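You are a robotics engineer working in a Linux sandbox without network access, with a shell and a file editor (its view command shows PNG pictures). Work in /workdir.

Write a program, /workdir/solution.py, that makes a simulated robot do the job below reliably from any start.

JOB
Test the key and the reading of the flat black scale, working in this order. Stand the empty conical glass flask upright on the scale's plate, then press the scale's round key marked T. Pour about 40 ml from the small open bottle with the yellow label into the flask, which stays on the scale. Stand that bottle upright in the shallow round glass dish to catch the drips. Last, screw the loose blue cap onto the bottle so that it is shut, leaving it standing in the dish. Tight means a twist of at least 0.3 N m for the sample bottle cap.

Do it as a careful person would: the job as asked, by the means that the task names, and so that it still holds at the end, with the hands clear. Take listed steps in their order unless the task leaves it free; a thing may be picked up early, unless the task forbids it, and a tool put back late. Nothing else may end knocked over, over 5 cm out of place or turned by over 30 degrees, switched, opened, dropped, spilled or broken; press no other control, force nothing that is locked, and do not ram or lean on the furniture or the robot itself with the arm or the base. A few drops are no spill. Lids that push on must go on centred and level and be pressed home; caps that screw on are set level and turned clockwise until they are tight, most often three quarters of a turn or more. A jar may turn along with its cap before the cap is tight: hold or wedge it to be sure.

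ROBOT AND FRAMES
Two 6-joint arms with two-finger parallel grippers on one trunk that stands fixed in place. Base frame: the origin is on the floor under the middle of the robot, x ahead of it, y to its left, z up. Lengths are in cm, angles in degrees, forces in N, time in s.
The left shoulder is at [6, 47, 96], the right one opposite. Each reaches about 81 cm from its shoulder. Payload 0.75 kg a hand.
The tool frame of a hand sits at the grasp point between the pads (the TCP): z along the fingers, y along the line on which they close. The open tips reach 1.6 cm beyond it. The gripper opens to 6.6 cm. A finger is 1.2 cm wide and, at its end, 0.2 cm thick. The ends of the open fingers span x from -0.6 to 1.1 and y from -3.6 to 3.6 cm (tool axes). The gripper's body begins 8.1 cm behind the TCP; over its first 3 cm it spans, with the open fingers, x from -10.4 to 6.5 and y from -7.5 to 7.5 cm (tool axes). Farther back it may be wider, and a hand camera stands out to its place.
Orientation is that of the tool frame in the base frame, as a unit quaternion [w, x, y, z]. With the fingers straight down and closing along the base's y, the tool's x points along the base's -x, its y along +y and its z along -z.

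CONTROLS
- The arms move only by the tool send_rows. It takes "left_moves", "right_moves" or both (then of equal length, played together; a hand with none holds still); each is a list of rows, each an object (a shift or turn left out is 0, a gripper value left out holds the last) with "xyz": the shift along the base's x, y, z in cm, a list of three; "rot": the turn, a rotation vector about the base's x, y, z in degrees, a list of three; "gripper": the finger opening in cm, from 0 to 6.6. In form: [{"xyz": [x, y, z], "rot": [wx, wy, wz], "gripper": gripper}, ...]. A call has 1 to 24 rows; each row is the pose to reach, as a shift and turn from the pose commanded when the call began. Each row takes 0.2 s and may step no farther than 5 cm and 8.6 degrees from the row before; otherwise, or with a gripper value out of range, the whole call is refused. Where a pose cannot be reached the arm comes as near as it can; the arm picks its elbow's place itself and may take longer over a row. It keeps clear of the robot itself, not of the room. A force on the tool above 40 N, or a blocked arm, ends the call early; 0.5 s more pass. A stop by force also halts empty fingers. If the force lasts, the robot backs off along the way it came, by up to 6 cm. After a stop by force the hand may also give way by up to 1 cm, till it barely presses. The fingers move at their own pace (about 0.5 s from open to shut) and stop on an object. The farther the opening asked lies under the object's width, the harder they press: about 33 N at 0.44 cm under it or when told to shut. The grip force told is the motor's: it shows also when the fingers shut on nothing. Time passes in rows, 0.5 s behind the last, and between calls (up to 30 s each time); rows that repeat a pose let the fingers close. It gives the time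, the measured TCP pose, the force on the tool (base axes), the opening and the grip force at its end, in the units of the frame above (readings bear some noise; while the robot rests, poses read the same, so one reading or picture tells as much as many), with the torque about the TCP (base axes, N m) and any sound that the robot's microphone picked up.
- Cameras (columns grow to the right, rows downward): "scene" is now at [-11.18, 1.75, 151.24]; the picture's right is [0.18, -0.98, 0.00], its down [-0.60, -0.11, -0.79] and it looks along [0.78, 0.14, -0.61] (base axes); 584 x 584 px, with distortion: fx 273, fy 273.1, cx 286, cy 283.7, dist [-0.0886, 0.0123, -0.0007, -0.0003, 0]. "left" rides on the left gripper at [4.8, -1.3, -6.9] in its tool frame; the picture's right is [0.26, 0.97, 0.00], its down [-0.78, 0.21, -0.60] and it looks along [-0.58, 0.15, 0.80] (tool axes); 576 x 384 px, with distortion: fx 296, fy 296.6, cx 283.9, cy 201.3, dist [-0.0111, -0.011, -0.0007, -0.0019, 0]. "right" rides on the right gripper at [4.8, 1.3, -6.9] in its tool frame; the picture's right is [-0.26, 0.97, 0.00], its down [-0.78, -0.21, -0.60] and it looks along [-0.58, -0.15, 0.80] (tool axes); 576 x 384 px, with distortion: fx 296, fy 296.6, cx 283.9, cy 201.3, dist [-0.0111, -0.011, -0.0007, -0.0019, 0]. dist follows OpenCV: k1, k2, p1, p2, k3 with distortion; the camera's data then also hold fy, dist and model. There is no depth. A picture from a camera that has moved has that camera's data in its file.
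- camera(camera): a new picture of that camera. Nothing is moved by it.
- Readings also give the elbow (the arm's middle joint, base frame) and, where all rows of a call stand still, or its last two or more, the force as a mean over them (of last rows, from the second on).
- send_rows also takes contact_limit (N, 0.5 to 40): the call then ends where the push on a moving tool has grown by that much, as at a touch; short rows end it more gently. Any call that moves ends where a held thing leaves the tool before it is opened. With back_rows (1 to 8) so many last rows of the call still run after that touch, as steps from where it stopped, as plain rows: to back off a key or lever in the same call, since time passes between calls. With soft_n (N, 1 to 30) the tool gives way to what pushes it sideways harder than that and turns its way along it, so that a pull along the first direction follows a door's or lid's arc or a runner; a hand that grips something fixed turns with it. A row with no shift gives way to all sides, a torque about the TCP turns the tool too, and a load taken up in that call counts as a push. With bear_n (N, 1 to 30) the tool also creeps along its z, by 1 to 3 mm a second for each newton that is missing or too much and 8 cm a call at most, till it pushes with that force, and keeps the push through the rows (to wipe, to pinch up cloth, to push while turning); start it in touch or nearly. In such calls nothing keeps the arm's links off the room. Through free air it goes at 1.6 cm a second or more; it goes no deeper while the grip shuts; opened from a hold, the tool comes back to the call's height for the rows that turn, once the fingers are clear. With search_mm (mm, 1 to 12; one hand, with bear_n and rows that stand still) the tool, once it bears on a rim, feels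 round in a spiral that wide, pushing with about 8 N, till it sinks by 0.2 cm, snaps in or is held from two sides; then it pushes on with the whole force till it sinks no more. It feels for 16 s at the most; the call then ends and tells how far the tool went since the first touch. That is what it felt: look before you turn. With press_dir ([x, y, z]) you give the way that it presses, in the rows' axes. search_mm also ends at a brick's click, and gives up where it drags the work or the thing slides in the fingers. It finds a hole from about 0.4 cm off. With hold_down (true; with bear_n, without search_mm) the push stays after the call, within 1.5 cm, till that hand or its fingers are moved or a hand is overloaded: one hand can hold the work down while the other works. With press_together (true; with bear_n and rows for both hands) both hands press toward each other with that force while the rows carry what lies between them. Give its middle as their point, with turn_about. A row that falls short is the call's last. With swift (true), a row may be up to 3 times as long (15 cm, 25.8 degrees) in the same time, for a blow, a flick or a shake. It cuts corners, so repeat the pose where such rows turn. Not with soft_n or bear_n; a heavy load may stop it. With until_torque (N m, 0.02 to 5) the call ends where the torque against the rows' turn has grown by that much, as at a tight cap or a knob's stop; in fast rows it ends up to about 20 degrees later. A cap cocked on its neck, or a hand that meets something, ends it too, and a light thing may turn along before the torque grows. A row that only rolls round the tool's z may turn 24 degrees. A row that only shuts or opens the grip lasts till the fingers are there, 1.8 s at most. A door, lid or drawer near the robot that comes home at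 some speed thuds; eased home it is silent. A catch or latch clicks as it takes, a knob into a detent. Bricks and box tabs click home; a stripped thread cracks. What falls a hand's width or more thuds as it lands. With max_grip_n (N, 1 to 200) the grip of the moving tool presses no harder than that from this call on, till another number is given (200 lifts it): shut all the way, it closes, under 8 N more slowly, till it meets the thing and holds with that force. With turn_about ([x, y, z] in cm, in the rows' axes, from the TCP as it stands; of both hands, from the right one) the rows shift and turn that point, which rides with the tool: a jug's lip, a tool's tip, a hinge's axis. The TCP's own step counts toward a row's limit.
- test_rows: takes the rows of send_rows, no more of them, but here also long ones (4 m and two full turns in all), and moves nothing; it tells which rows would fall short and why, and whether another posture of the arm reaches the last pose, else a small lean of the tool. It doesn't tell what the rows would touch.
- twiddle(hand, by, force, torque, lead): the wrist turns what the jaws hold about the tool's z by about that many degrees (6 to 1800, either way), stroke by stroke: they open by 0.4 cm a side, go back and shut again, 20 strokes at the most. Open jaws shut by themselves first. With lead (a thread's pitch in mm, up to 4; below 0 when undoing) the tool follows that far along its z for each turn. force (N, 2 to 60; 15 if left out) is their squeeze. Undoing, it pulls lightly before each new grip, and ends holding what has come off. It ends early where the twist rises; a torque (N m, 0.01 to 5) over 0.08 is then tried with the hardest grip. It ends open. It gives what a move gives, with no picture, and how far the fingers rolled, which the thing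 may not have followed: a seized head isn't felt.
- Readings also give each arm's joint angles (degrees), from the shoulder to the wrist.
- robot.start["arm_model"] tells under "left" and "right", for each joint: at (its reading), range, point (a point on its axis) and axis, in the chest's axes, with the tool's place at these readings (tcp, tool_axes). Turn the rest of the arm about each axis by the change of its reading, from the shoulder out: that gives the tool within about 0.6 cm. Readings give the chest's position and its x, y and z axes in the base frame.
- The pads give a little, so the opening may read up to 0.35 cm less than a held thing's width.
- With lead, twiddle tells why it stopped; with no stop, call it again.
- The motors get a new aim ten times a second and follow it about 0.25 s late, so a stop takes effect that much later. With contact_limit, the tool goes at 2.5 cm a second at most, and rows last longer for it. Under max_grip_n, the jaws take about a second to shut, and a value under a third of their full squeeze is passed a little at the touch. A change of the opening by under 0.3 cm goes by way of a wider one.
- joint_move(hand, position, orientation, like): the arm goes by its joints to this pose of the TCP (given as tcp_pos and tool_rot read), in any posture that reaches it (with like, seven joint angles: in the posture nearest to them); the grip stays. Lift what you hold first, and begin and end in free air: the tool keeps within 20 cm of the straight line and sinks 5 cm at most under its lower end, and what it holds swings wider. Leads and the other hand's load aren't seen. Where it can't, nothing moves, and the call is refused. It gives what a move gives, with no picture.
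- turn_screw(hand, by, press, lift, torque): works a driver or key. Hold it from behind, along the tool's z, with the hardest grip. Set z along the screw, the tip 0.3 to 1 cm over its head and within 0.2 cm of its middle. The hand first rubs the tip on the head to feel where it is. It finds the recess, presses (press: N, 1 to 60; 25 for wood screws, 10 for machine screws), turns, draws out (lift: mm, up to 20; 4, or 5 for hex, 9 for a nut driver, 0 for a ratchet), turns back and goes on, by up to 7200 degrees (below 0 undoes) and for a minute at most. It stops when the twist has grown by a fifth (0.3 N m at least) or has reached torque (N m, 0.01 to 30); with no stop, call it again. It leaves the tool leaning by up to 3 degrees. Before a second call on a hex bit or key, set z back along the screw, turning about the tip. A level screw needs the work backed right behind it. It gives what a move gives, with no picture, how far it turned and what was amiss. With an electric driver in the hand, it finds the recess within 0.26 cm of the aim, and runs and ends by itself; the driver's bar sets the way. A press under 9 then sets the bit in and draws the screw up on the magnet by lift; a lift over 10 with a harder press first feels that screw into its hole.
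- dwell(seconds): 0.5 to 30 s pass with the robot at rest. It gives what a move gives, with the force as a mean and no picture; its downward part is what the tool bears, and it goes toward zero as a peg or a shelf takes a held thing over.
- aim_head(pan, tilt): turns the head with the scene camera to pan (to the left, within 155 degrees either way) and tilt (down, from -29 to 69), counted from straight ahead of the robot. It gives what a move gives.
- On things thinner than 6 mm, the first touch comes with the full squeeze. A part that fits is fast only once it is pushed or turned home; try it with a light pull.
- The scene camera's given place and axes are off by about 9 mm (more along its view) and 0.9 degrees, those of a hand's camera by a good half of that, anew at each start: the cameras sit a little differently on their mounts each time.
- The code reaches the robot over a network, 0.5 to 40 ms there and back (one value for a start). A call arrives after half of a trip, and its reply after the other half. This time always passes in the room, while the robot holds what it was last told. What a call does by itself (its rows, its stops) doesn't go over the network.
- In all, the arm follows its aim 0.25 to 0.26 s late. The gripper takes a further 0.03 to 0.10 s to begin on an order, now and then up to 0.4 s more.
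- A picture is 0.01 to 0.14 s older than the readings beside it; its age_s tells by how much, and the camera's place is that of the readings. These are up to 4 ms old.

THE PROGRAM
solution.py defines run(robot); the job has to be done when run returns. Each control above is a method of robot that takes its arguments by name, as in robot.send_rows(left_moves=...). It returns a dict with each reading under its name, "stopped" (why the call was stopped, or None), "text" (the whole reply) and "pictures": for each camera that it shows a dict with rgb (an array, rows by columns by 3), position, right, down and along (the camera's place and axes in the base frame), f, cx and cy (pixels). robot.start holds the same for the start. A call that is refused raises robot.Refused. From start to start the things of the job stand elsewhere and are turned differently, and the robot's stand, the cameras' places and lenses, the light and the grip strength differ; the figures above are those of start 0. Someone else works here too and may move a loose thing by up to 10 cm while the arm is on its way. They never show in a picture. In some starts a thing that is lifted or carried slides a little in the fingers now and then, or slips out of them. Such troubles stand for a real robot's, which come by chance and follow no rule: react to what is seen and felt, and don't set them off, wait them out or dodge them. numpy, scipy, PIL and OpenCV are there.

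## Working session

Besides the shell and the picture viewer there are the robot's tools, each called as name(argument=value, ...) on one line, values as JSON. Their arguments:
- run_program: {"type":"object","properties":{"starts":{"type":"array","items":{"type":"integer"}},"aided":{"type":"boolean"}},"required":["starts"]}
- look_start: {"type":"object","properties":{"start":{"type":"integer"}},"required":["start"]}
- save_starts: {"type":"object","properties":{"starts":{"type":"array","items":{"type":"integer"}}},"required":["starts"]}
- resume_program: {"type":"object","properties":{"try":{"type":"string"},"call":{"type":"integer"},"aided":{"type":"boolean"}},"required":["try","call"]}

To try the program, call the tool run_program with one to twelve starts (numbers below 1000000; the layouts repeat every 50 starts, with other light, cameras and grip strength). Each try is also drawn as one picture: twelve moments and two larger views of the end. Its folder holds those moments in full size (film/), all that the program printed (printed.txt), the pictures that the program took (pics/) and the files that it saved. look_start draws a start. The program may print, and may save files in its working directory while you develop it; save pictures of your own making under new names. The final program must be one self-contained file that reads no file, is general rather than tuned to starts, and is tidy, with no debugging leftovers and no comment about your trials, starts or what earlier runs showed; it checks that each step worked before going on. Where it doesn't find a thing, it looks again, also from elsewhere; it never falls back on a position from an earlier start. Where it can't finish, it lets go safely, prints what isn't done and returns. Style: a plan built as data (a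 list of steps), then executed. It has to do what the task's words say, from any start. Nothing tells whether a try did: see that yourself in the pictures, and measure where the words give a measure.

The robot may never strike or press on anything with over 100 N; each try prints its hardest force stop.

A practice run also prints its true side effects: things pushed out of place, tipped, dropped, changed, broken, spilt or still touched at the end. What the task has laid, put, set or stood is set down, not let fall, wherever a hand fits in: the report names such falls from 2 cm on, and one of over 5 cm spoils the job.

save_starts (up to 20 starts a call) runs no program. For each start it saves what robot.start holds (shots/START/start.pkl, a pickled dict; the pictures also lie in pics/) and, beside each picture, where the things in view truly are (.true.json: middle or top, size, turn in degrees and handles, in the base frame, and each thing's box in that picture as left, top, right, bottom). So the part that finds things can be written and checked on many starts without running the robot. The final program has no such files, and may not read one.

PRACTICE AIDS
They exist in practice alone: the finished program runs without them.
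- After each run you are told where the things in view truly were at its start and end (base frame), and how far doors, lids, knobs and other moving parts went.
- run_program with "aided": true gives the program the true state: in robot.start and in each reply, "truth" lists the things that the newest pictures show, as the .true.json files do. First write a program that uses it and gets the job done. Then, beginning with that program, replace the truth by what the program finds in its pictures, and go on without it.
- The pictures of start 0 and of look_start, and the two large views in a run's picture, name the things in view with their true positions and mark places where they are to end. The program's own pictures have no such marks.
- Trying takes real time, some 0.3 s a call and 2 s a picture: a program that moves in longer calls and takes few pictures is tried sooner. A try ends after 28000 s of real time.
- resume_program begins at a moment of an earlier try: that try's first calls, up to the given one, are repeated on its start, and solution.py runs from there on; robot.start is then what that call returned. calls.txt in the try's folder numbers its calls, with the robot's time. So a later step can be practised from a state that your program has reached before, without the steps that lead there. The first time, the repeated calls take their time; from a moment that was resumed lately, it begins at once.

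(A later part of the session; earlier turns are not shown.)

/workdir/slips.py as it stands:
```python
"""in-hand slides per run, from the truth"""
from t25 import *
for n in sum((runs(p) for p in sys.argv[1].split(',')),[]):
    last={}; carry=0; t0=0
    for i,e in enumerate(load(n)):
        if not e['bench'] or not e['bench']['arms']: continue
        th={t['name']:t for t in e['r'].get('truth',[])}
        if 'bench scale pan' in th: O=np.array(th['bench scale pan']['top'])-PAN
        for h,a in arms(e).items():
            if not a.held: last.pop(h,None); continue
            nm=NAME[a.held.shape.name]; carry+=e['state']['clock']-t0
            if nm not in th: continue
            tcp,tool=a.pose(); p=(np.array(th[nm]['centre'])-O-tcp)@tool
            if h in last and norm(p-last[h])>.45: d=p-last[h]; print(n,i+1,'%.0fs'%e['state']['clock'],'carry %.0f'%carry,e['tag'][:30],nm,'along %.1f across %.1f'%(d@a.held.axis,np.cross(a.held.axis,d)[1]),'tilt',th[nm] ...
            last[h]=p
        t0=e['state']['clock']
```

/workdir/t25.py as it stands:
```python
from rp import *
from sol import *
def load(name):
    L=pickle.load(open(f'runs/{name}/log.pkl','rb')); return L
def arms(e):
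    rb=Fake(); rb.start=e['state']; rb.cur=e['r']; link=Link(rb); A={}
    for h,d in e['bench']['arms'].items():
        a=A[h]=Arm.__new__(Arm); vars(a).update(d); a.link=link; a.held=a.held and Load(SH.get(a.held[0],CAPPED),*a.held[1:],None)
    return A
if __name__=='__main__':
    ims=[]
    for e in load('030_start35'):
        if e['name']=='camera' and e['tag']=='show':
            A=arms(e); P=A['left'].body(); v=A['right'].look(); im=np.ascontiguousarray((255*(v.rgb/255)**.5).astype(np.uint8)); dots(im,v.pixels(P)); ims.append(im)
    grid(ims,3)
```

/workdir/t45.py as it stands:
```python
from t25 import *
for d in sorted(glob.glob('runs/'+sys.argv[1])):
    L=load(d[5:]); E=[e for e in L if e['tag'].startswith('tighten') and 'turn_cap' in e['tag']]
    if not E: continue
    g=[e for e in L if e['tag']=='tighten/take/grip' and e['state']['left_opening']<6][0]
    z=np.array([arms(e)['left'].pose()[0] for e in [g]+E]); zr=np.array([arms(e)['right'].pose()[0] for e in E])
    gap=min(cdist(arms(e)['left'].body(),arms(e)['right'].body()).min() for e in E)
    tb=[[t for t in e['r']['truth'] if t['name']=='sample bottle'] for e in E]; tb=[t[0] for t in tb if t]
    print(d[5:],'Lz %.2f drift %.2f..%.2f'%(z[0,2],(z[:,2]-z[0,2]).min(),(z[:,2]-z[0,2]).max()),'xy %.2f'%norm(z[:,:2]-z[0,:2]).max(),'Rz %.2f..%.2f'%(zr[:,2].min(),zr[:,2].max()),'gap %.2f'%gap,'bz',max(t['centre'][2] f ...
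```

run_program(starts=[56,89,69,52,53,54,57,58,59,60,61,62], aided=true)

```text
start 56: the program ran to its end; ended at 497 s after 290 calls; force stops 0; side effects: none; picture: runs/039_start56/film.png
truly, at the start (base frame, cm): conical flask middle [47.4, 30.9, 97.2], turned 6.0 degrees; bench scale pan top [50.8, 10.0, 91.8], turned -90.0 degrees; bench scale tare button middle [40.4, 4.5, 91.9], slid to -0.0 (shut 0.0, open 0.2); sample bottle middle [48.7, -10.9, 94.7], turned -84.0 degrees; glass dish middle [36.3, -21.3, 90.7], turned -72.0 degrees; hood light switch middle [50.9, 55.0, 130.0], turned to 14.0 degrees (shut -14.0, open 14.0); fan switch middle [50.9, 55.0, 137.0], turned to 14.0 degrees (shut -14.0, open 14.0)
truly, at the end (base frame, cm): conical flask middle [48.7, 7.1, 99.0], turned -16.0 degrees; bench scale pan top [50.8, 10.0, 91.8], turned -90.0 degrees; bench scale tare button middle [40.4, 4.5, 91.9], slid to -0.0 (shut 0.0, open 0.2); sample bottle middle [36.5, -20.7, 95.1], turned -71.0 degrees; glass dish middle [36.3, -21.1, 90.7], turned -73.0 degrees; sample bottle cap middle [36.5, -20.7, 98.9], turned -106.0 degrees; hood light switch middle [50.9, 55.0, 130.0], turned to 14.0 degrees (shut -14.0, open 14.0); fan switch middle [50.9, 55.0, 137.0], turned to 14.0 degrees (shut -14.0, open 14.0); waste bottle cap middle [71.5, 31.5, 106.4], turned -90.0 degrees; memory module middle [67.9, -32.8, 91.9], turned -116.0 degrees; bench scale middle [49.0, 10.0, 90.9], turned -90.0 degrees; memory module middle [68.5, -34.0, 91.9], turned -116.0 degrees; waste bottle middle [71.5, 31.5, 98.6], turned -90.0 degrees; memory module middle [68.8, -35.9, 93.3], turned -116.0 degrees; wash bottle middle [72.6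, 42.5, 100.5], turned -30.0 degrees; memory module middle [66.2, -4.5, 90.5], turned -85.0 degrees
truly, parts that move: bench scale tare button slides from 0 (shut) to 2 (open) mm: -0 at the start, -0 to 2 on the way, -0 at the end; hood light switch turns from -14 (shut) to 14 (open) degrees: 14 at the start, 14 to 14 on the way, 14 at the end; fan switch turns from -14 (shut) to 14 (open) degrees: 14 at the start, 14 to 14 on the way, 14 at the end; stirrer speed dial turns from 0 (shut) to 270 (open) degrees: 0 at the start, 0 to 0 on the way, 0 at the end; stirrer switch turns from -14 (shut) to 14 (open) degrees: -14 at the start, -14 to -14 on the way, -14 at the end; right waste cupboard door turns from 0 (shut) to 108 (open) degrees: 0 at the start, 0 to 0 on the way, 0 at the end
The scale shows 40 g.
The cap is tight after 359 degrees; the wrist reads 0.57 N m.
The flask stands on the scale, which shows 40 g.
The job is done.

start 89: the program ran to its end; ended at 569 s after 339 calls; force stops 0; side effects: none; picture: runs/039_start89/film.png
truly, at the start (base frame, cm): conical flask middle [40.6, 29.0, 97.2], turned -47.0 degrees; bench scale pan top [50.8, 5.0, 91.8], turned -90.0 degrees; bench scale tare button middle [40.4, -0.5, 91.9], slid to -0.0 (shut 0.0, open 0.2); sample bottle middle [52.9, -9.4, 94.7], turned 128.0 degrees; glass dish middle [48.5, -23.2, 90.7], turned -151.0 degrees; hood light switch middle [50.9, 50.0, 130.0], turned to 14.0 degrees (shut -14.0, open 14.0); fan switch middle [50.9, 50.0, 137.0], turned to 14.0 degrees (shut -14.0, open 14.0)
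truly, at the end (base frame, cm): conical flask middle [50.9, 4.4, 99.0], turned -64.0 degrees; bench scale pan top [50.8, 5.0, 91.8], turned -90.0 degrees; bench scale tare button middle [40.4, -0.5, 91.9], slid to -0.0 (shut 0.0, open 0.2); sample bottle middle [49.2, -23.5, 95.1], turned 117.0 degrees; glass dish middle [48.6, -23.3, 90.7], turned -152.0 degrees; sample bottle cap middle [49.2, -23.5, 98.9], turned -116.0 degrees; hood light switch middle [50.9, 50.0, 130.0], turned to 14.0 degrees (shut -14.0, open 14.0); fan switch middle [50.9, 50.0, 137.0], turned to 14.0 degrees (shut -14.0, open 14.0); waste bottle cap middle [71.5, 26.5, 106.4], turned -90.0 degrees; memory module middle [67.9, -37.8, 91.9], turned -116.0 degrees; bench scale middle [49.0, 5.0, 90.9], turned -90.0 degrees; memory module middle [68.5, -39.0, 91.9], turned -116.0 degrees; waste bottle middle [71.5, 26.5, 98.6], turned -90.0 degrees; memory module middle [68.8, -40.9, 93.3], turned -116.0 degrees; memory module middle [66.2, -9.5, 90.5], turned -85.0 degrees; wash bottle middle [72.6, 37.5, 100.5], turned -30.0 degrees
truly, parts that move: bench scale tare button slides from 0 (shut) to 2 (open) mm: -0 at the start, -0 to 1.4 on the way, -0 at the end; hood light switch turns from -14 (shut) to 14 (open) degrees: 14 at the start, 14 to 14 on the way, 14 at the end; fan switch turns from -14 (shut) to 14 (open) degrees: 14 at the start, 14 to 14 on the way, 14 at the end; stirrer speed dial turns from 0 (shut) to 270 (open) degrees: 0 at the start, 0 to 0 on the way, 0 at the end
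The scale shows 41 g.
The cap is tight after 358 degrees; the wrist reads 0.57 N m.
The flask stands on the scale, which shows 41 g.
The job is done.

start 69: the program ran to its end; ended at 638 s after 372 calls; force stops 0; side effects: none; picture: runs/039_start69/film.png
truly, at the start (base frame, cm): conical flask middle [48.5, 25.0, 97.2], turned 143.0 degrees; bench scale pan top [55.8, -5.0, 91.8], turned -90.0 degrees; bench scale tare button middle [45.4, -10.5, 91.9], slid to -0.0 (shut 0.0, open 0.2); sample bottle middle [58.8, -20.1, 94.7], turned -162.0 degrees; glass dish middle [45.5, -34.8, 90.7], turned -78.0 degrees; hood light switch middle [55.9, 40.0, 130.0], turned to 14.0 degrees (shut -14.0, open 14.0); fan switch middle [55.9, 40.0, 137.0], turned to 14.0 degrees (shut -14.0, open 14.0); sample bottle cap middle [37.5, -10.0, 91.2], turned -90.0 degrees
truly, at the end (base frame, cm): conical flask middle [55.8, -5.0, 99.0], turned 126.0 degrees; bench scale pan top [55.8, -5.0, 91.8], turned -90.0 degrees; bench scale tare button middle [45.4, -10.5, 91.9], slid to -0.0 (shut 0.0, open 0.2); sample bottle middle [45.8, -35.3, 95.1], turned -175.0 degrees; glass dish middle [45.9, -34.8, 90.7], turned -74.0 degrees; sample bottle cap middle [45.8, -35.3, 98.9], turned 162.0 degrees; hood light switch middle [55.9, 40.0, 130.0], turned to 14.0 degrees (shut -14.0, open 14.0); fan switch middle [55.9, 40.0, 137.0], turned to 14.0 degrees (shut -14.0, open 14.0); waste bottle cap middle [76.5, 16.5, 106.4], turned -90.0 degrees; memory module middle [72.9, -47.8, 91.9], turned -116.0 degrees; bench scale middle [54.0, -5.0, 90.9], turned -90.0 degrees; waste bottle middle [76.5, 16.5, 98.6], turned -90.0 degrees; memory module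 middle [73.5, -49.0, 91.9], turned -116.0 degrees; memory module middle [73.8, -50.9, 93.3], turned -116.0 degrees; wash bottle middle [77.6, 27.5, 100.5], turned -30.0 degrees; memory module middle [71.2, -19.5, 90.5], turned -85.0 degrees
truly, parts that move: bench scale tare button slides from 0 (shut) to 2 (open) mm: -0 at the start, -0 to 1.2 on the way, -0 at the end; hood light switch turns from -14 (shut) to 14 (open) degrees: 14 at the start, 14 to 14 on the way, 14 at the end; fan switch turns from -14 (shut) to 14 (open) degrees: 14 at the start, 14 to 14 on the way, 14 at the end; stirrer speed dial turns from 0 (shut) to 270 (open) degrees: 0 at the start, 0 to 0 on the way, 0 at the end; right waste cupboard door turns from 0 (shut) to 108 (open) degrees: 0 at the start, 0 to 0 on the way, 0 at the end
The scale shows 40 g.
Could not screw the cap tight: the fingers did not close on the middle of the cap.
The cap is tight after 431 degrees; the wrist reads 0.58 N m.
The flask stands on the scale, which shows 40 g.
The job is done.

start 52: the program ran to its end; ended at 491 s after 285 calls; force stops 0; side effects: none; picture: runs/039_start52/film.png
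truly, at the start (base frame, cm): conical flask middle [47.6, 34.9, 97.2], turned -47.0 degrees; bench scale pan top [55.8, 5.0, 91.8], turned -90.0 degrees; bench scale tare button middle [45.4, -0.5, 91.9], slid to -0.0 (shut 0.0, open 0.2); sample bottle middle [55.3, -17.5, 94.7], turned -70.0 degrees; glass dish middle [37.1, -15.5, 90.7], turned 48.0 degrees; hood light switch middle [55.9, 50.0, 130.0], turned to 14.0 degrees (shut -14.0, open 14.0); fan switch middle [55.9, 50.0, 137.0], turned to 14.0 degrees (shut -14.0, open 14.0)
truly, at the end (base frame, cm): conical flask middle [53.0, 2.5, 99.0], turned -82.0 degrees; bench scale pan top [55.8, 5.0, 91.8], turned -90.0 degrees; bench scale tare button middle [45.4, -0.5, 91.9], slid to -0.0 (shut 0.0, open 0.2); sample bottle middle [37.9, -15.3, 95.1], turned -49.0 degrees; glass dish middle [37.3, -15.4, 90.7], turned 49.0 degrees; sample bottle cap middle [37.9, -15.3, 98.9], turned -92.0 degrees; hood light switch middle [55.9, 50.0, 130.0], turned to 14.0 degrees (shut -14.0, open 14.0); fan switch middle [55.9, 50.0, 137.0], turned to 14.0 degrees (shut -14.0, open 14.0); waste bottle cap middle [76.5, 26.5, 106.4], turned -90.0 degrees; memory module middle [72.9, -37.8, 91.9], turned -116.0 degrees; bench scale middle [54.0, 5.0, 90.9], turned -90.0 degrees; memory module middle [73.5, -39.0, 91.9], turned -116.0 degrees; memory module middle [73.8, -40.9, 93.3], turned -116.0 degrees; waste bottle middle [76.5, 26.5, 98.6], turned -90.0 degrees; memory module middle [71.2, -9.5, 90.5], turned -85.0 degrees; wash bottle middle [77.6, 37.5, 100.5], turned -30.0 degrees
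truly, parts that move: bench scale tare button slides from 0 (shut) to 2 (open) mm: -0 at the start, -0 to 1.1 on the way, -0 at the end; hood light switch turns from -14 (shut) to 14 (open) degrees: 14 at the start, 14 to 14 on the way, 14 at the end; fan switch turns from -14 (shut) to 14 (open) degrees: 14 at the start, 14 to 14 on the way, 14 at the end; stirrer speed dial turns from 0 (shut) to 270 (open) degrees: 0 at the start, 0 to 0 on the way, 0 at the end; right waste cupboard door turns from 0 (shut) to 108 (open) degrees: 0 at the start, 0 to 0 on the way, 0 at the end
The scale shows 39 g.
The cap is tight after 350 degrees; the wrist reads 0.57 N m.
The flask stands on the scale, which shows 39 g.
The job is done.

start 53: the program ran to its end; ended at 407 s after 285 calls; force stops 0; side effects: sample bottle tipped; spilled 67 ml or g; something was spilt; picture: runs/039_start53/film.png
truly, at the start (base frame, cm): conical flask middle [38.1, 20.9, 97.2], turned 56.0 degrees; bench scale pan top [45.8, 5.0, 91.8], turned -90.0 degrees; bench scale tare button middle [35.4, -0.5, 91.9], slid to -0.0 (shut 0.0, open 0.2); sample bottle middle [50.5, -23.8, 94.7], turned 35.0 degrees; glass dish middle [28.6, -25.1, 90.7], turned 89.0 degrees; hood light switch middle [45.9, 50.0, 130.0], turned to 14.0 degrees (shut -14.0, open 14.0); fan switch middle [45.9, 50.0, 137.0], turned to 14.0 degrees (shut -14.0, open 14.0); memory module middle [63.8, -40.9, 93.3], turned -116.0 degrees; memory module middle [62.9, -37.8, 91.9], turned -116.0 degrees; memory module middle [63.5, -39.0, 91.9], turned -116.0 degrees; flow cell middle [66.8, -52.8, 94.3], turned -112.0 degrees; memory module middle [64.9, -41.3, 92.0], turned -116.0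 degrees; white vent plug middle [70.8, -45.2, 103.4], turned -90.0 degrees; waste bottle cap middle [66.5, 26.5, 106.4], turned -90.0 degrees; white vent plug middle [70.0, -40.0, 101.4], turned -90.0 degrees; slotted board rack middle [64.4, -39.7, 91.5], turned -116.0 degrees
truly, at the end (base frame, cm): conical flask middle [46.0, 4.7, 99.0], turned 43.0 degrees; bench scale pan top [45.8, 5.0, 91.8], turned -90.0 degrees; bench scale tare button middle [35.4, -0.5, 91.9], slid to -0.0 (shut 0.0, open 0.2); sample bottle middle [46.9, -18.0, 92.8], turned 134.0 degrees; glass dish middle [28.6, -25.1, 90.7], turned 89.0 degrees; hood light switch middle [45.9, 50.0, 130.0], turned to 14.0 degrees (shut -14.0, open 14.0); fan switch middle [45.9, 50.0, 137.0], turned to 14.0 degrees (shut -14.0, open 14.0); sample bottle cap middle [27.5, 0.0, 91.2], turned -90.0 degrees; waste bottle cap middle [66.5, 26.5, 106.4], turned -90.0 degrees; memory module middle [62.9, -37.8, 91.9], turned -116.0 degrees; bench scale middle [44.0, 5.0, 90.9], turned -90.0 degrees; memory module middle [63.5, -39.0, 91.9], turned -116.0 degrees; waste bottle middle [66.5, 26.5, 98.6], turned -90.0 degrees; memory module middle [63.8, -40.9, 93.3], turned -116.0 degrees; memory module middle [61.2, -9.5, 90.5], turned -85.0 degrees; wash bottle middle [67.6, 37.5, 100.5], turned -30.0 degrees
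truly, parts that move: bench scale tare button slides from 0 (shut) to 2 (open) mm: -0 at the start, -0 to 1.2 on the way, -0 at the end; hood light switch turns from -14 (shut) to 14 (open) degrees: 14 at the start, 14 to 14 on the way, 14 at the end; fan switch turns from -14 (shut) to 14 (open) degrees: 14 at the start, 14 to 14 on the way, 14 at the end; stirrer speed dial turns from 0 (shut) to 270 (open) degrees: 0 at the start, 0 to 0 on the way, 0 at the end
Could not stand the flask on the scale: the flask is no longer where it was seen.
Could not pour about 40 ml into the flask: the right arm stopped in row 16 (right hand): the held thing left the tool; the commanded pose is now the measured one.
Could not pour about 40 ml into the flask: the bottle is not to be seen.
Could not pour about 40 ml into the flask: the bottle is not to be seen.
Could not pour about 40 ml into the flask: the bottle is not to be seen.
Could not pour about 40 ml into the flask: the bottle is not to be seen.
Could not pour about 40 ml into the flask: the bottle is not to be seen.
Not done: pour about 40 ml into the flask; stand the bottle in the dish; set the cap on the bottle; bring the dish within reach of both hands; screw the cap tight; push the dish back to its place; look the work over; move the hands clear.

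start 54: the program ran to its end; ended at 490 s after 290 calls; force stops 0; side effects: none; picture: runs/039_start54/film.png
truly, at the start (base frame, cm): conical flask middle [45.4, 29.2, 97.2], turned 124.0 degrees; bench scale pan top [50.8, 0.0, 91.8], turned -90.0 degrees; bench scale tare button middle [40.4, -5.5, 91.9], slid to -0.0 (shut 0.0, open 0.2); sample bottle middle [49.9, -22.6, 94.7], turned 54.0 degrees; glass dish middle [36.7, -20.3, 90.7], turned 16.0 degrees; hood light switch middle [50.9, 45.0, 130.0], turned to 14.0 degrees (shut -14.0, open 14.0); fan switch middle [50.9, 45.0, 137.0], turned to 14.0 degrees (shut -14.0, open 14.0); memory module middle [68.8, -45.9, 93.3], turned -116.0 degrees
truly, at the end (base frame, cm): conical flask middle [50.6, 0.1, 99.0], turned 102.0 degrees; bench scale pan top [50.8, 0.0, 91.8], turned -90.0 degrees; bench scale tare button middle [40.4, -5.5, 91.9], slid to -0.0 (shut 0.0, open 0.2); sample bottle middle [37.5, -20.2, 95.1], turned 29.0 degrees; glass dish middle [37.1, -20.1, 90.7], turned 15.0 degrees; sample bottle cap middle [37.5, -20.2, 98.9], turned -102.0 degrees; hood light switch middle [50.9, 45.0, 130.0], turned to 14.0 degrees (shut -14.0, open 14.0); fan switch middle [50.9, 45.0, 137.0], turned to 14.0 degrees (shut -14.0, open 14.0); waste bottle cap middle [71.5, 21.5, 106.4], turned -90.0 degrees; memory module middle [67.9, -42.8, 91.9], turned -116.0 degrees; bench scale middle [49.0, 0.0, 90.9], turned -90.0 degrees; memory module middle [68.5, -44.0, 91.9], turned -116.0 degrees; memory module middle [68.8, -45.9, 93.3], turned -116.0 degrees; waste bottle middle [71.5, 21.5, 98.6], turned -90.0 degrees; memory module middle [66.2, -14.5, 90.5], turned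 -85.0 degrees; wash bottle middle [72.6, 32.5, 100.5], turned -30.0 degrees
truly, parts that move: bench scale tare button slides from 0 (shut) to 2 (open) mm: -0 at the start, -0 to 1.2 on the way, -0 at the end; hood light switch turns from -14 (shut) to 14 (open) degrees: 14 at the start, 14 to 14 on the way, 14 at the end; fan switch turns from -14 (shut) to 14 (open) degrees: 14 at the start, 14 to 14 on the way, 14 at the end; stirrer switch turns from -14 (shut) to 14 (open) degrees: -14 at the start, -14 to -14 on the way, -14 at the end; stirrer speed dial turns from 0 (shut) to 270 (open) degrees: 0 at the start, 0 to 0 on the way, 0 at the end
The scale shows 39 g.
The cap is tight after 358 degrees; the wrist reads 0.58 N m.
The flask stands on the scale, which shows 39 g.
The job is done.

start 57: the program ran to its end; ended at 507 s after 286 calls; force stops 0; side effects: none; picture: runs/039_start57/film.png
truly, at the start (base frame, cm): conical flask middle [49.8, 29.6, 97.2], turned -176.0 degrees; bench scale pan top [50.8, 5.0, 91.8], turned -90.0 degrees; bench scale tare button middle [40.4, -0.5, 91.9], slid to -0.0 (shut 0.0, open 0.2); sample bottle middle [53.9, -17.5, 94.7], turned 57.0 degrees; glass dish middle [32.6, -10.3, 90.7], turned -108.0 degrees; hood light switch middle [50.9, 50.0, 130.0], turned to 14.0 degrees (shut -14.0, open 14.0); fan switch middle [50.9, 50.0, 137.0], turned to 14.0 degrees (shut -14.0, open 14.0)
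truly, at the end (base frame, cm): conical flask middle [50.1, 4.4, 99.0], turned 162.0 degrees; bench scale pan top [50.8, 5.0, 91.8], turned -90.0 degrees; bench scale tare button middle [40.4, -0.5, 91.9], slid to -0.0 (shut 0.0, open 0.2); sample bottle middle [33.1, -10.5, 95.1], turned 80.0 degrees; glass dish middle [32.7, -10.2, 90.7], turned -108.0 degrees; sample bottle cap middle [33.1, -10.5, 98.9], turned -7.0 degrees; hood light switch middle [50.9, 50.0, 130.0], turned to 14.0 degrees (shut -14.0, open 14.0); fan switch middle [50.9, 50.0, 137.0], turned to 14.0 degrees (shut -14.0, open 14.0); waste bottle cap middle [71.5, 26.5, 106.4], turned -90.0 degrees; memory module middle [67.9, -37.8, 91.9], turned -116.0 degrees; bench scale middle [49.0, 5.0, 90.9], turned -90.0 degrees; memory module middle [68.5, -39.0, 91.9], turned -116.0 degrees; memory module middle [68.8, -40.9, 93.3], turned -116.0 degrees; waste bottle middle [71.5, 26.5, 98.6], turned -90.0 degrees; memory module middle [66.2, -9.5, 90.5], turned -85.0 degrees; slotted board rack middle [69.4, -39.7, 91.5], turned -116.0 degrees
truly, parts that move: bench scale tare button slides from 0 (shut) to 2 (open) mm: -0 at the start, -0 to 2 on the way, -0 at the end; hood light switch turns from -14 (shut) to 14 (open) degrees: 14 at the start, 14 to 14 on the way, 14 at the end; fan switch turns from -14 (shut) to 14 (open) degrees: 14 at the start, 14 to 14 on the way, 14 at the end; stirrer switch turns from -14 (shut) to 14 (open) degrees: -14 at the start, -14 to -14 on the way, -14 at the end; stirrer speed dial turns from 0 (shut) to 270 (open) degrees: 0 at the start, 0 to 0 on the way, 0 at the end; right waste cupboard door turns from 0 (shut) to 108 (open) degrees: 0 at the start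, 0 to 0 on the way, 0 at the end
The scale shows 41 g.
The cap is tight after 355 degrees; the wrist reads 0.57 N m.
The flask stands on the scale, which shows 41 g.
The job is done.

start 58: the program ran to its end; ended at 506 s after 292 calls; force stops 0; side effects: none; picture: runs/039_start58/film.png
truly, at the start (base frame, cm): conical flask middle [47.1, 18.9, 97.2], turned -14.0 degrees; bench scale pan top [45.8, 0.0, 91.8], turned -90.0 degrees; bench scale tare button middle [35.4, -5.5, 91.9], slid to -0.0 (shut 0.0, open 0.2); sample bottle middle [47.5, -25.5, 94.7], turned 10.0 degrees; glass dish middle [30.7, -15.9, 90.7], turned -39.0 degrees; hood light switch middle [45.9, 45.0, 130.0], turned to 14.0 degrees (shut -14.0, open 14.0); fan switch middle [45.9, 45.0, 137.0], turned to 14.0 degrees (shut -14.0, open 14.0); memory module middle [63.8, -45.9, 93.3], turned -116.0 degrees; memory module middle [62.9, -42.8, 91.9], turned -116.0 degrees; memory module middle [63.5, -44.0, 91.9], turned -116.0 degrees; memory module middle [64.9, -46.3, 92.0], turned -116.0 degrees; white vent plug middle [70.0, -45.0, 101.4], turned -90.0 degrees; slotted board rack middle [64.4, -44.7, 91.5], turned -116.0 degrees; white vent plug middle [70.8, -50.2, 103.4], turned -90.0 degrees; bluish PTFE tubing middle [71.9, -43.5, 105.7]; flow cell middle [66.8, -57.8, 94.3], turned -112.0 degrees
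truly, at the end (base frame, cm): conical flask middle [45.9, 0.1, 99.0], turned -37.0 degrees; bench scale pan top [45.8, 0.0, 91.8], turned -90.0 degrees; bench scale tare button middle [35.4, -5.5, 91.9], slid to -0.0 (shut 0.0, open 0.2); sample bottle middle [31.5, -15.1, 95.1], turned 32.0 degrees; glass dish middle [31.4, -15.6, 90.7], turned -39.0 degrees; sample bottle cap middle [31.5, -15.1, 98.9], turned -98.0 degrees; hood light switch middle [45.9, 45.0, 130.0], turned to 14.0 degrees (shut -14.0, open 14.0); fan switch middle [45.9, 45.0, 137.0], turned to 14.0 degrees (shut -14.0, open 14.0); waste bottle cap middle [66.5, 21.5, 106.4], turned -90.0 degrees; memory module middle [62.9, -42.8, 91.9], turned -116.0 degrees; bench scale middle [44.0, 0.0, 90.9], turned -90.0 degrees; memory module middle [63.5, -44.0, 91.9], turned -116.0 degrees; memory module middle [63.8, -45.9, 93.3], turned -116.0 degrees; waste bottle middle [66.5, 21.5, 98.6], turned -90.0 degrees; memory module middle [61.2, -14.5, 90.5], turned -85.0 degrees; wash bottle middle [67.6, 32.5, 100.5], turned -30.0 degrees
truly, parts that move: bench scale tare button slides from 0 (shut) to 2 (open) mm: -0 at the start, -0 to 2 on the way, -0 at the end; hood light switch turns from -14 (shut) to 14 (open) degrees: 14 at the start, 14 to 14 on the way, 14 at the end; fan switch turns from -14 (shut) to 14 (open) degrees: 14 at the start, 14 to 14 on the way, 14 at the end; stirrer switch turns from -14 (shut) to 14 (open) degrees: -14 at the start, -14 to -14 on the way, -14 at the end; stirrer speed dial turns from 0 (shut) to 270 (open) degrees: 0 at the start, 0 to 0 on the way, 0 at the end; right waste cupboard door turns from 0 (shut) to 108 (open) degrees: 0 at the start, 0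 to 0 on the way, 0 at the end
Could not stand the flask on the scale: the flask is no longer where it was seen.
The scale shows 42 g.
The cap is tight after 359 degrees; the wrist reads 0.61 N m.
The flask stands on the scale, which shows 42 g.
The job is done.

start 59: the program ran to its end; ended at 568 s after 337 calls; force stops 0; side effects: none; picture: runs/039_start59/film.png
truly, at the start (base frame, cm): conical flask middle [42.5, 16.9, 97.2], turned -112.0 degrees; bench scale pan top [50.8, 0.0, 91.8], turned -90.0 degrees; bench scale tare button middle [40.4, -5.5, 91.9], slid to -0.0 (shut 0.0, open 0.2); sample bottle middle [54.0, -19.0, 94.7], turned 139.0 degrees; glass dish middle [37.1, -25.2, 90.7], turned -75.0 degrees; hood light switch middle [50.9, 45.0, 130.0], turned to 14.0 degrees (shut -14.0, open 14.0); fan switch middle [50.9, 45.0, 137.0], turned to 14.0 degrees (shut -14.0, open 14.0); memory module middle [68.8, -45.9, 93.3], turned -116.0 degrees; memory module middle [67.9, -42.8, 91.9], turned -116.0 degrees
truly, at the end (base frame, cm): conical flask middle [50.7, -0.2, 99.0], turned -120.0 degrees; bench scale pan top [50.8, 0.0, 91.8], turned -90.0 degrees; bench scale tare button middle [40.4, -5.5, 91.9], slid to -0.0 (shut 0.0, open 0.2); sample bottle middle [37.8, -25.5, 95.1], turned 140.0 degrees; glass dish middle [37.5, -25.4, 90.7], turned -78.0 degrees; sample bottle cap middle [37.8, -25.5, 98.9], turned -111.0 degrees; hood light switch middle [50.9, 45.0, 130.0], turned to 14.0 degrees (shut -14.0, open 14.0); fan switch middle [50.9, 45.0, 137.0], turned to 14.0 degrees (shut -14.0, open 14.0); waste bottle cap middle [71.5, 21.5, 106.4], turned -90.0 degrees; memory module middle [67.9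, -42.8, 91.9], turned -116.0 degrees; bench scale middle [49.0, 0.0, 90.9], turned -90.0 degrees; memory module middle [68.5, -44.0, 91.9], turned -116.0 degrees; waste bottle middle [71.5, 21.5, 98.6], turned -90.0 degrees; memory module middle [68.8, -45.9, 93.3], turned -116.0 degrees; wash bottle middle [72.6, 32.5, 100.5], turned -30.0 degrees; memory module middle [66.2, -14.5, 90.5], turned -85.0 degrees
truly, parts that move: bench scale tare button slides from 0 (shut) to 2 (open) mm: -0 at the start, -0 to 1.2 on the way, -0 at the end; hood light switch turns from -14 (shut) to 14 (open) degrees: 14 at the start, 14 to 14 on the way, 14 at the end; fan switch turns from -14 (shut) to 14 (open) degrees: 14 at the start, 14 to 14 on the way, 14 at the end
The scale shows 41 g.
The cap is tight after 359 degrees; the wrist reads 0.55 N m.
The flask stands on the scale, which shows 41 g.
The job is done.

start 60: the program ran to its end; ended at 496 s after 291 calls; force stops 0; side effects: none; picture: runs/039_start60/film.png
truly, at the start (base frame, cm): conical flask middle [49.3, 33.6, 97.3], turned 118.0 degrees; bench scale pan top [45.8, 5.0, 91.8], turned -90.0 degrees; bench scale tare button middle [35.4, -0.5, 91.9], slid to -0.0 (shut 0.0, open 0.2); sample bottle middle [50.5, -18.5, 94.7], turned -49.0 degrees; glass dish middle [29.5, -14.4, 90.7], turned 132.0 degrees; hood light switch middle [45.9, 50.0, 130.0], turned to 14.0 degrees (shut -14.0, open 14.0); fan switch middle [45.9, 50.0, 137.0], turned to 14.0 degrees (shut -14.0, open 14.0); memory module middle [63.8, -40.9, 93.3], turned -116.0 degrees; memory module middle [62.9, -37.8, 91.9], turned -116.0 degrees; memory module middle [63.5, -39.0, 91.9], turned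 -116.0 degrees; flow cell middle [66.8, -52.8, 94.3], turned -112.0 degrees; memory module middle [64.9, -41.3, 92.0], turned -116.0 degrees; white vent plug middle [70.8, -45.2, 103.4], turned -90.0 degrees; waste bottle cap middle [66.5, 26.5, 106.4], turned -90.0 degrees; white vent plug middle [70.0, -40.0, 101.4], turned -90.0 degrees; slotted board rack middle [64.4, -39.7, 91.5], turned -116.0 degrees
truly, at the end (base frame, cm): conical flask middle [46.0, 5.0, 99.0], turned 89.0 degrees; bench scale pan top [45.8, 5.0, 91.8], turned -90.0 degrees; bench scale tare button middle [35.4, -0.5, 91.9], slid to -0.0 (shut 0.0, open 0.2); sample bottle middle [29.8, -14.4, 95.1], turned -23.0 degrees; glass dish middle [29.6, -14.4, 90.7], turned 132.0 degrees; sample bottle cap middle [29.8, -14.4, 98.9], turned -93.0 degrees; hood light switch middle [45.9, 50.0, 130.0], turned to 14.0 degrees (shut -14.0, open 14.0); fan switch middle [45.9, 50.0, 137.0], turned to 14.0 degrees (shut -14.0, open 14.0); waste bottle cap middle [66.5, 26.5, 106.4], turned -90.0 degrees; memory module middle [62.9, -37.8, 91.9], turned -116.0 degrees; bench scale middle [44.0, 5.0, 90.9], turned -90.0 degrees; memory module middle [63.5, -39.0, 91.9], turned -116.0 degrees; memory module middle [63.8, -40.9, 93.3], turned -116.0 degrees; waste bottle middle [66.5, 26.5, 98.6], turned -90.0 degrees; memory module middle [61.2, -9.5, 90.5], turned -85.0 degrees; wash bottle middle [67.6, 37.5, 100.5], turned -30.0 degrees
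truly, parts that move: bench scale tare button slides from 0 (shut) to 2 (open) mm: -0 at the start, -0 to 1.2 on the way, -0 at the end; hood light switch turns from -14 (shut) to 14 (open) degrees: 14 at the start, 14 to 14 on the way, 14 at the end; fan switch turns from -14 (shut) to 14 (open) degrees: 14 at the start, 14 to 14 on the way, 14 at the end; stirrer switch turns from -14 (shut) to 14 (open) degrees: -14 at the start, -14 to -14 on the way, -14 at the end; stirrer speed dial turns from 0 (shut) to 270 (open) degrees: 0 at the start, 0 to 0 on the way, 0 at the end
The scale shows 41 g.
The cap is tight after 356 degrees; the wrist reads 0.56 N m.
The flask stands on the scale, which shows 41 g.
The job is done.

start 61: the program ran to its end; ended at 509 s after 299 calls; force stops 0; side effects: none; picture: runs/039_start61/film.png
truly, at the start (base frame, cm): conical flask middle [54.4, 28.8, 97.3], turned -14.0 degrees; bench scale pan top [50.8, 5.0, 91.8], turned -90.0 degrees; bench scale tare button middle [40.4, -0.5, 91.9], slid to -0.0 (shut 0.0, open 0.2); sample bottle middle [50.8, -9.6, 94.7], turned -13.0 degrees; glass dish middle [32.1, -18.7, 90.7], turned -151.0 degrees; hood light switch middle [50.9, 50.0, 130.0], turned to 14.0 degrees (shut -14.0, open 14.0); fan switch middle [50.9, 50.0, 137.0], turned to 14.0 degrees (shut -14.0, open 14.0)
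truly, at the end (base frame, cm): conical flask middle [50.3, 4.0, 99.0], turned -38.0 degrees; bench scale pan top [50.8, 5.0, 91.8], turned -90.0 degrees; bench scale tare button middle [40.4, -0.5, 91.9], slid to -0.0 (shut 0.0, open 0.2); sample bottle middle [33.1, -18.2, 95.1], turned 4.0 degrees; glass dish middle [32.6, -18.4, 90.7], turned -152.0 degrees; sample bottle cap middle [33.1, -18.2, 98.9], turned -91.0 degrees; hood light switch middle [50.9, 50.0, 130.0], turned to 14.0 degrees (shut -14.0, open 14.0); fan switch middle [50.9, 50.0, 137.0], turned to 14.0 degrees (shut -14.0, open 14.0); waste bottle cap middle [71.5, 26.5, 106.4], turned -90.0 degrees; memory module middle [67.9, -37.8, 91.9], turned -116.0 degrees; bench scale middle [49.0, 5.0, 90.9], turned -90.0 degrees; memory module middle [68.5, -39.0, 91.9], turned -116.0 degrees; memory module middle [68.8, -40.9, 93.3], turned -116.0 degrees; waste bottle middle [71.5, 26.5, 98.6], turned -90.0 degrees; memory module middle [66.2, -9.5, 90.5], turned -85.0 degrees; wash bottle middle [72.6, 37.5, 100.5], turned -30.0 degrees
truly, parts that move: bench scale tare button slides from 0 (shut) to 2 (open) mm: -0 at the start, -0 to 1.1 on the way, -0 at the end; hood light switch turns from -14 (shut) to 14 (open) degrees: 14 at the start, 14 to 14 on the way, 14 at the end; fan switch turns from -14 (shut) to 14 (open) degrees: 14 at the start, 14 to 14 on the way, 14 at the end; stirrer switch turns from -14 (shut) to 14 (open) degrees: -14 at the start, -14 to -14 on the way, -14 at the end; stirrer speed dial turns from 0 (shut) to 270 (open) degrees: 0 at the start, 0 to 0 on the way, 0 at the end
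The scale shows 40 g.
The cap is tight after 352 degrees; the wrist reads 0.56 N m.
The flask stands on the scale, which shows 40 g.
The job is done.

start 62: the program ran to its end; ended at 572 s after 333 calls; force stops 0; side effects: none; picture: runs/039_start62/film.png
truly, at the start (base frame, cm): conical flask middle [52.8, 19.2, 97.2], turned 51.0 degrees; bench scale pan top [60.8, 0.0, 91.8], turned -90.0 degrees; bench scale tare button middle [50.4, -5.5, 91.9], slid to -0.0 (shut 0.0, open 0.2); sample bottle middle [62.7, -29.6, 94.7], turned 51.0 degrees; glass dish middle [46.8, -27.6, 90.7], turned -65.0 degrees; hood light switch middle [60.9, 45.0, 130.0], turned to 14.0 degrees (shut -14.0, open 14.0); fan switch middle [60.9, 45.0, 137.0], turned to 14.0 degrees (shut -14.0, open 14.0)
truly, at the end (base frame, cm): conical flask middle [58.5, -1.9, 99.0], turned 39.0 degrees; bench scale pan top [60.8, 0.0, 91.8], turned -90.0 degrees; bench scale tare button middle [50.4, -5.5, 91.9], slid to -0.0 (shut 0.0, open 0.2); sample bottle middle [47.4, -27.8, 95.1], turned 27.0 degrees; glass dish middle [47.4, -27.1, 90.7], turned -63.0 degrees; sample bottle cap middle [47.4, -27.8, 98.9], turned 172.0 degrees; hood light switch middle [60.9, 45.0, 130.0], turned to 14.0 degrees (shut -14.0, open 14.0); fan switch middle [60.9, 45.0, 137.0], turned to 14.0 degrees (shut -14.0, open 14.0); waste bottle cap middle [81.5, 21.5, 106.4], turned -90.0 degrees; memory module middle [77.9, -42.8, 91.9], turned -116.0 degrees; bench scale middle [59.0, 0.0, 90.9], turned -90.0 degrees; memory module middle [78.5, -44.0, 91.9], turned -116.0 degrees; waste bottle middle [81.5, 21.5, 98.6], turned -90.0 degrees; memory module middle [78.8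, -45.9, 93.3], turned -116.0 degrees; wash bottle middle [82.6, 32.5, 100.5], turned -30.0 degrees; memory module middle [76.2, -14.5, 90.5], turned -85.0 degrees
truly, parts that move: bench scale tare button slides from 0 (shut) to 2 (open) mm: -0 at the start, -0 to 1.7 on the way, -0 at the end; hood light switch turns from -14 (shut) to 14 (open) degrees: 14 at the start, 14 to 14 on the way, 14 at the end; fan switch turns from -14 (shut) to 14 (open) degrees: 14 at the start, 14 to 14 on the way, 14 at the end; right waste cupboard door turns from 0 (shut) to 108 (open) degrees: 0 at the start, 0 to 0 on the way, 0 at the end
The scale shows 40 g.
The cap is tight after 437 degrees; the wrist reads 0.56 N m.
The flask stands on the scale, which shows 40 g.
The job is done.
```

```bash
cd /workdir; python3 t45.py '039*'; grep -n -A22 "STEP pour" runs/039_start53/notes.txt | head -40; python3 slips.py '03[6-9]*'
```

```text
039_start52 Lz 5.52 drift -0.01..0.07 xy 0.21 Rz 10.24..10.56 gap 0.84 bz 95.1 tilt 1 F 30 op [4.99 4.99 4.99 4.99] [5.43 5.43 5.43 5.43] [0.1  0.08 0.07 0.31 0.47 0.57]
039_start54 Lz 5.79 drift -0.09..0.07 xy 0.23 Rz 9.95..10.72 gap 0.93 bz 95.2 tilt 1 F 30 op [5.02 5.02 5.02 5.02] [5.43 5.43 5.43 5.43] [0.1  0.27 0.44 0.48 0.54 0.58]
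039_start56 Lz 5.45 drift -0.00..0.16 xy 0.36 Rz 10.35..10.52 gap 0.61 bz 95.2 tilt 1 F 22 op [5.06 5.06 5.06 5.06] [5.28 5.28 5.28 5.28] [0.11 0.09 0.16 0.47 0.49 0.57]
039_start57 Lz 5.67 drift -0.03..0.15 xy 0.30 Rz 10.55..11.64 gap 1.24 bz 95.2 tilt 1 F 33 op [5.02 5.1  5.1  5.1 ] [5.43 5.43 5.43 5.43] [0.13 0.06 0.1  0.19 0.5  0.57]
039_start58 Lz 5.42 drift 0.00..0.25 xy 0.43 Rz 10.25..10.79 gap 0.82 bz 95.3 tilt 1 F 33 op [5.05 5.05 5.05 5.05] [5.28 5.28 5.28 5.28] [0.05 0.2  0.5  0.48 0.52 0.61]
039_start59 Lz 5.52 drift -0.01..0.12 xy 0.30 Rz 10.21..10.75 gap 0.62 bz 95.2 tilt 1 F 33 op [5.07 5.07 5.07 5.07] [5.26 5.17 5.17 5.17] [0.09 0.11 0.26 0.36 0.55 0.55]
039_start60 Lz 5.54 drift -0.01..0.14 xy 0.22 Rz 10.35..10.67 gap 0.83 bz 95.2 tilt 1 F 30 op [5.09 5.09 5.09 5.09] [5.33 5.3  5.3  5.3 ] [0.09 0.06 0.2  0.48 0.54 0.56]
039_start61 Lz 5.71 drift -0.03..0.12 xy 0.45 Rz 9.98..10.51 gap 0.55 bz 95.2 tilt 1 F 34 op [5.06 5.06 5.06 5.06] [5.31 5.31 5.31 5.31] [0.1  0.11 0.09 0.23 0.49 0.56]
039_start62 Lz 5.63 drift -0.03..0.15 xy 0.33 Rz 10.10..10.96 gap 1.00 bz 95.2 tilt 1 F 34 op [4.99 4.99 4.99 4.99] [5.41 5.41 5.39 5.37] [0.12 0.08 0.2  0.53 0.5  0.56]
039_start69 Lz 5.64 drift -0.07..0.16 xy 0.61 Rz 10.30..11.48 gap 1.52 bz 95.3 tilt 1 F 28 op [5. 5. 5. 5.] [5.47 5.44 5.44 5.44] [0.09 0.13 0.06 0.31 0.45 0.58]
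039_start89 Lz 5.73 drift -0.02..0.11 xy 0.21 Rz 10.43..10.69 gap 0.63 bz 95.2 tilt 1 F 32 op [5.1 5.1 5.1 5.1] [5.22 5.22 5.22 5.22] [0.15 0.2  0.48 0.5  0.54 0.57]
34:104 183s STEP pour
35-105 183s   read 0 [0.9  0.94]
36-107 184s   read 0 [0.9  0.95]
37-109 186s   loc pour/find/locate_near flask [ 2.14 -0.11  1.8 ] 0.56 err [0.14 0.19 0.05]
38-112 190s   loc pour/pick/take/find/locate_near bottle [  6.62 -28.84   0.  ] 0.50 err [ 0.12 -0.04 -0.03]
39-114 193s   loc pour/pick/take/confirm/locate_near bottle [  6.7 -28.8   0. ] 0.47 err [ 0.2   0.   -0.03]
40-114 193s   loc pour/pick/take/locate_near bottle [  6.66 -28.84   0.  ] 0.52 err [ 0.16 -0.04 -0.03]
41-120 205s   exact pour/pick/take 3 [ 0.07  0.01 -0.12]
42-124 209s   held bottle err [0.11 0.03 0.01] tilt 0.09 0 op 5.41 rel [22.   1.1  7.3]
43-124 209s   fit bottle 0.84 [-0. -0.  0.]
44-126 213s   held bottle err [ 0.1   0.01 -0.02] tilt 0.40 1 op 5.41 rel [22.   1.1 18.8]
45-126 213s   fit bottle 0.79 [-0. -0.  0.]
46-127 217s STOPPED pour/play stopped in row 16 (right hand): the held thing left the tool; the commanded pose is now the measured one
47-127 217s HEARD pour/play thud
48-127 217s TROUBLE the right arm stopped in row 16 (right hand): the held thing left the tool; the commanded pose is now the measured one
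49:127 217s STEP pour
50-127 217s   moved sample bottle [-1.8  1.8  0. ] 90
51-132 223s   read 0 [0.89 0.93]
52-134 225s   read 0 [0.89 0.93]
53-136 229s   loc pour/find/locate_near flask [ 2.1  -0.07  1.8 ] 0.58 err [0.1  0.23 0.05]
54-139 233s   loc pour/pick/take/find/locate_near bottle [  2.7  -22.64   0.  ] 0.25 err [-0.2   0.36  1.88]
55-141 236s   loc pour/pick/take/find/locate_near bottle [ 12.08 -23.52   0.  ] 0.23 err [ 9.18 -0.52  1.88]
56-143 238s   loc pour/pick/take/find/locate_near bottle [  3.08 -23.36   0.  ] 0.24 err [ 0.18 -0.36  1.88]
57-145 241s   loc pour/pick/take/find/guesses/spot bottle [-17.46  -9.58   0.  ] 0.21 err [-20.36  13.42   1.88]
58-147 243s   loc pour/pick/take/find/locate_near bottle [-19.84 -10.92   0.  ] 0.33 err [-22.74  12.08   1.88]
59-149 245s   loc pour/pick/take/find/locate_near bottle [-20.76 -11.5    0.  ] 0.28 err [-23.66  11.5    1.88]
60-151 247s   loc pour/pick/take/find/guesses/spot bottle [-17.84 -13.42   0.  ] 0.17 err [-20.74   9.58   1.88]
61-153 250s   loc pour/pick/take/find/locate_near bottle [-20.1  -12.46   0.  ] 0.25 err [-23.    10.54   1.88]
62-155 251s   loc pour/pick/take/find/locate_near bottle [-20.68 -12.12   0.  ] 0.29 err [-23.58  10.88   1.88]
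63-157 254s   loc pour/pick/take/find/guesses/spot bottle [-16.8 -32.3   0. ] 0.22 err [-19.7   -9.3    1.88]
64-159 257s   loc pour/pick/take/find/locate_near bottle [-20.14 -33.8    0.  ] 0.24 err [-23.04 -10.8    1.88]
65-159 257s room right [15.35 75.    0.    0.  ] 2.50
66-161 258s   loc pour/pick/take/find/locate_near bottle [-16.68 -30.84   0.4 ] 0.13 err [-19.58  -7.84   2.28]
67-161 258s TROUBLE the bottle is not to be seen
68:161 258s STEP pour
69-162 258s   read 0 [0.91 0.95]
70-164 260s   read 0 [0.91 0.95]
71-166 265s   loc pour/find/locate_near flask [ 2.1  -0.15  1.8 ] 0.54 err [0.1  0.15 0.05]
72-169 269s   loc pour/pick/take/find/locate_near bottle [  2.58 -22.78   0.  ] 0.25 err [-0.32  0.22  1.88]
73-171 271s   loc pour/pick/take/find/locate_near bottle [ 11.92 -23.56   0.  ] 0.22 err [ 9.02 -0.56  1.88]
036_start34 22 256s carry 25 play sample bottle along -0.7 across 0.1 tilt 65 65 z 17.9 op 5.39 33.3 
037_start34 156 263s carry 86 stand_bottle/set_down/hover/go sample bottle along -0.5 across 0.2 tilt 8 10 z 9.2 op 5.39 32.8 
037_start66 156 275s carry 92 stand_bottle/set_down/hover/go sample bottle along -0.5 across -0.1 tilt 4 0 z 7.3 op 5.41 21.6 
037_start68 117 204s carry 28 pour/play sample bottle along -17.1 across -0.6 tilt 90 1 z 2.8 op 0.0 22.2 stopped in row 17 (right hand): the held
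038_start0 63 125s carry 6 stand_flask/set_down/hover/go/ conical flask along -2.3 across -0.4 tilt 1 0 z 11.4 op 3.53 32.7 
038_start0 64 128s carry 9 stand_flask/set_down/hover/go/ conical flask along 0.5 across -0.0 tilt 2 1 z 10.1 op 3.49 32.8 
038_start71 187 304s carry 99 lay_cap/find/look_at/go/play sample bottle cap along -0.6 across 0.1 tilt 12 13 z 17.3 op 4.97 32.9 
039_start52 150 252s carry 81 stand_bottle/set_down/hover/go sample bottle along -0.5 across 0.0 tilt 9 11 z 8.9 op 5.41 28.3 
039_start53 127 217s carry 31 pour/play sample bottle along -16.6 across -10.7 tilt 90 27 z 2.8 op 0.0 22.0 stopped in row 16 (right hand): the held
```

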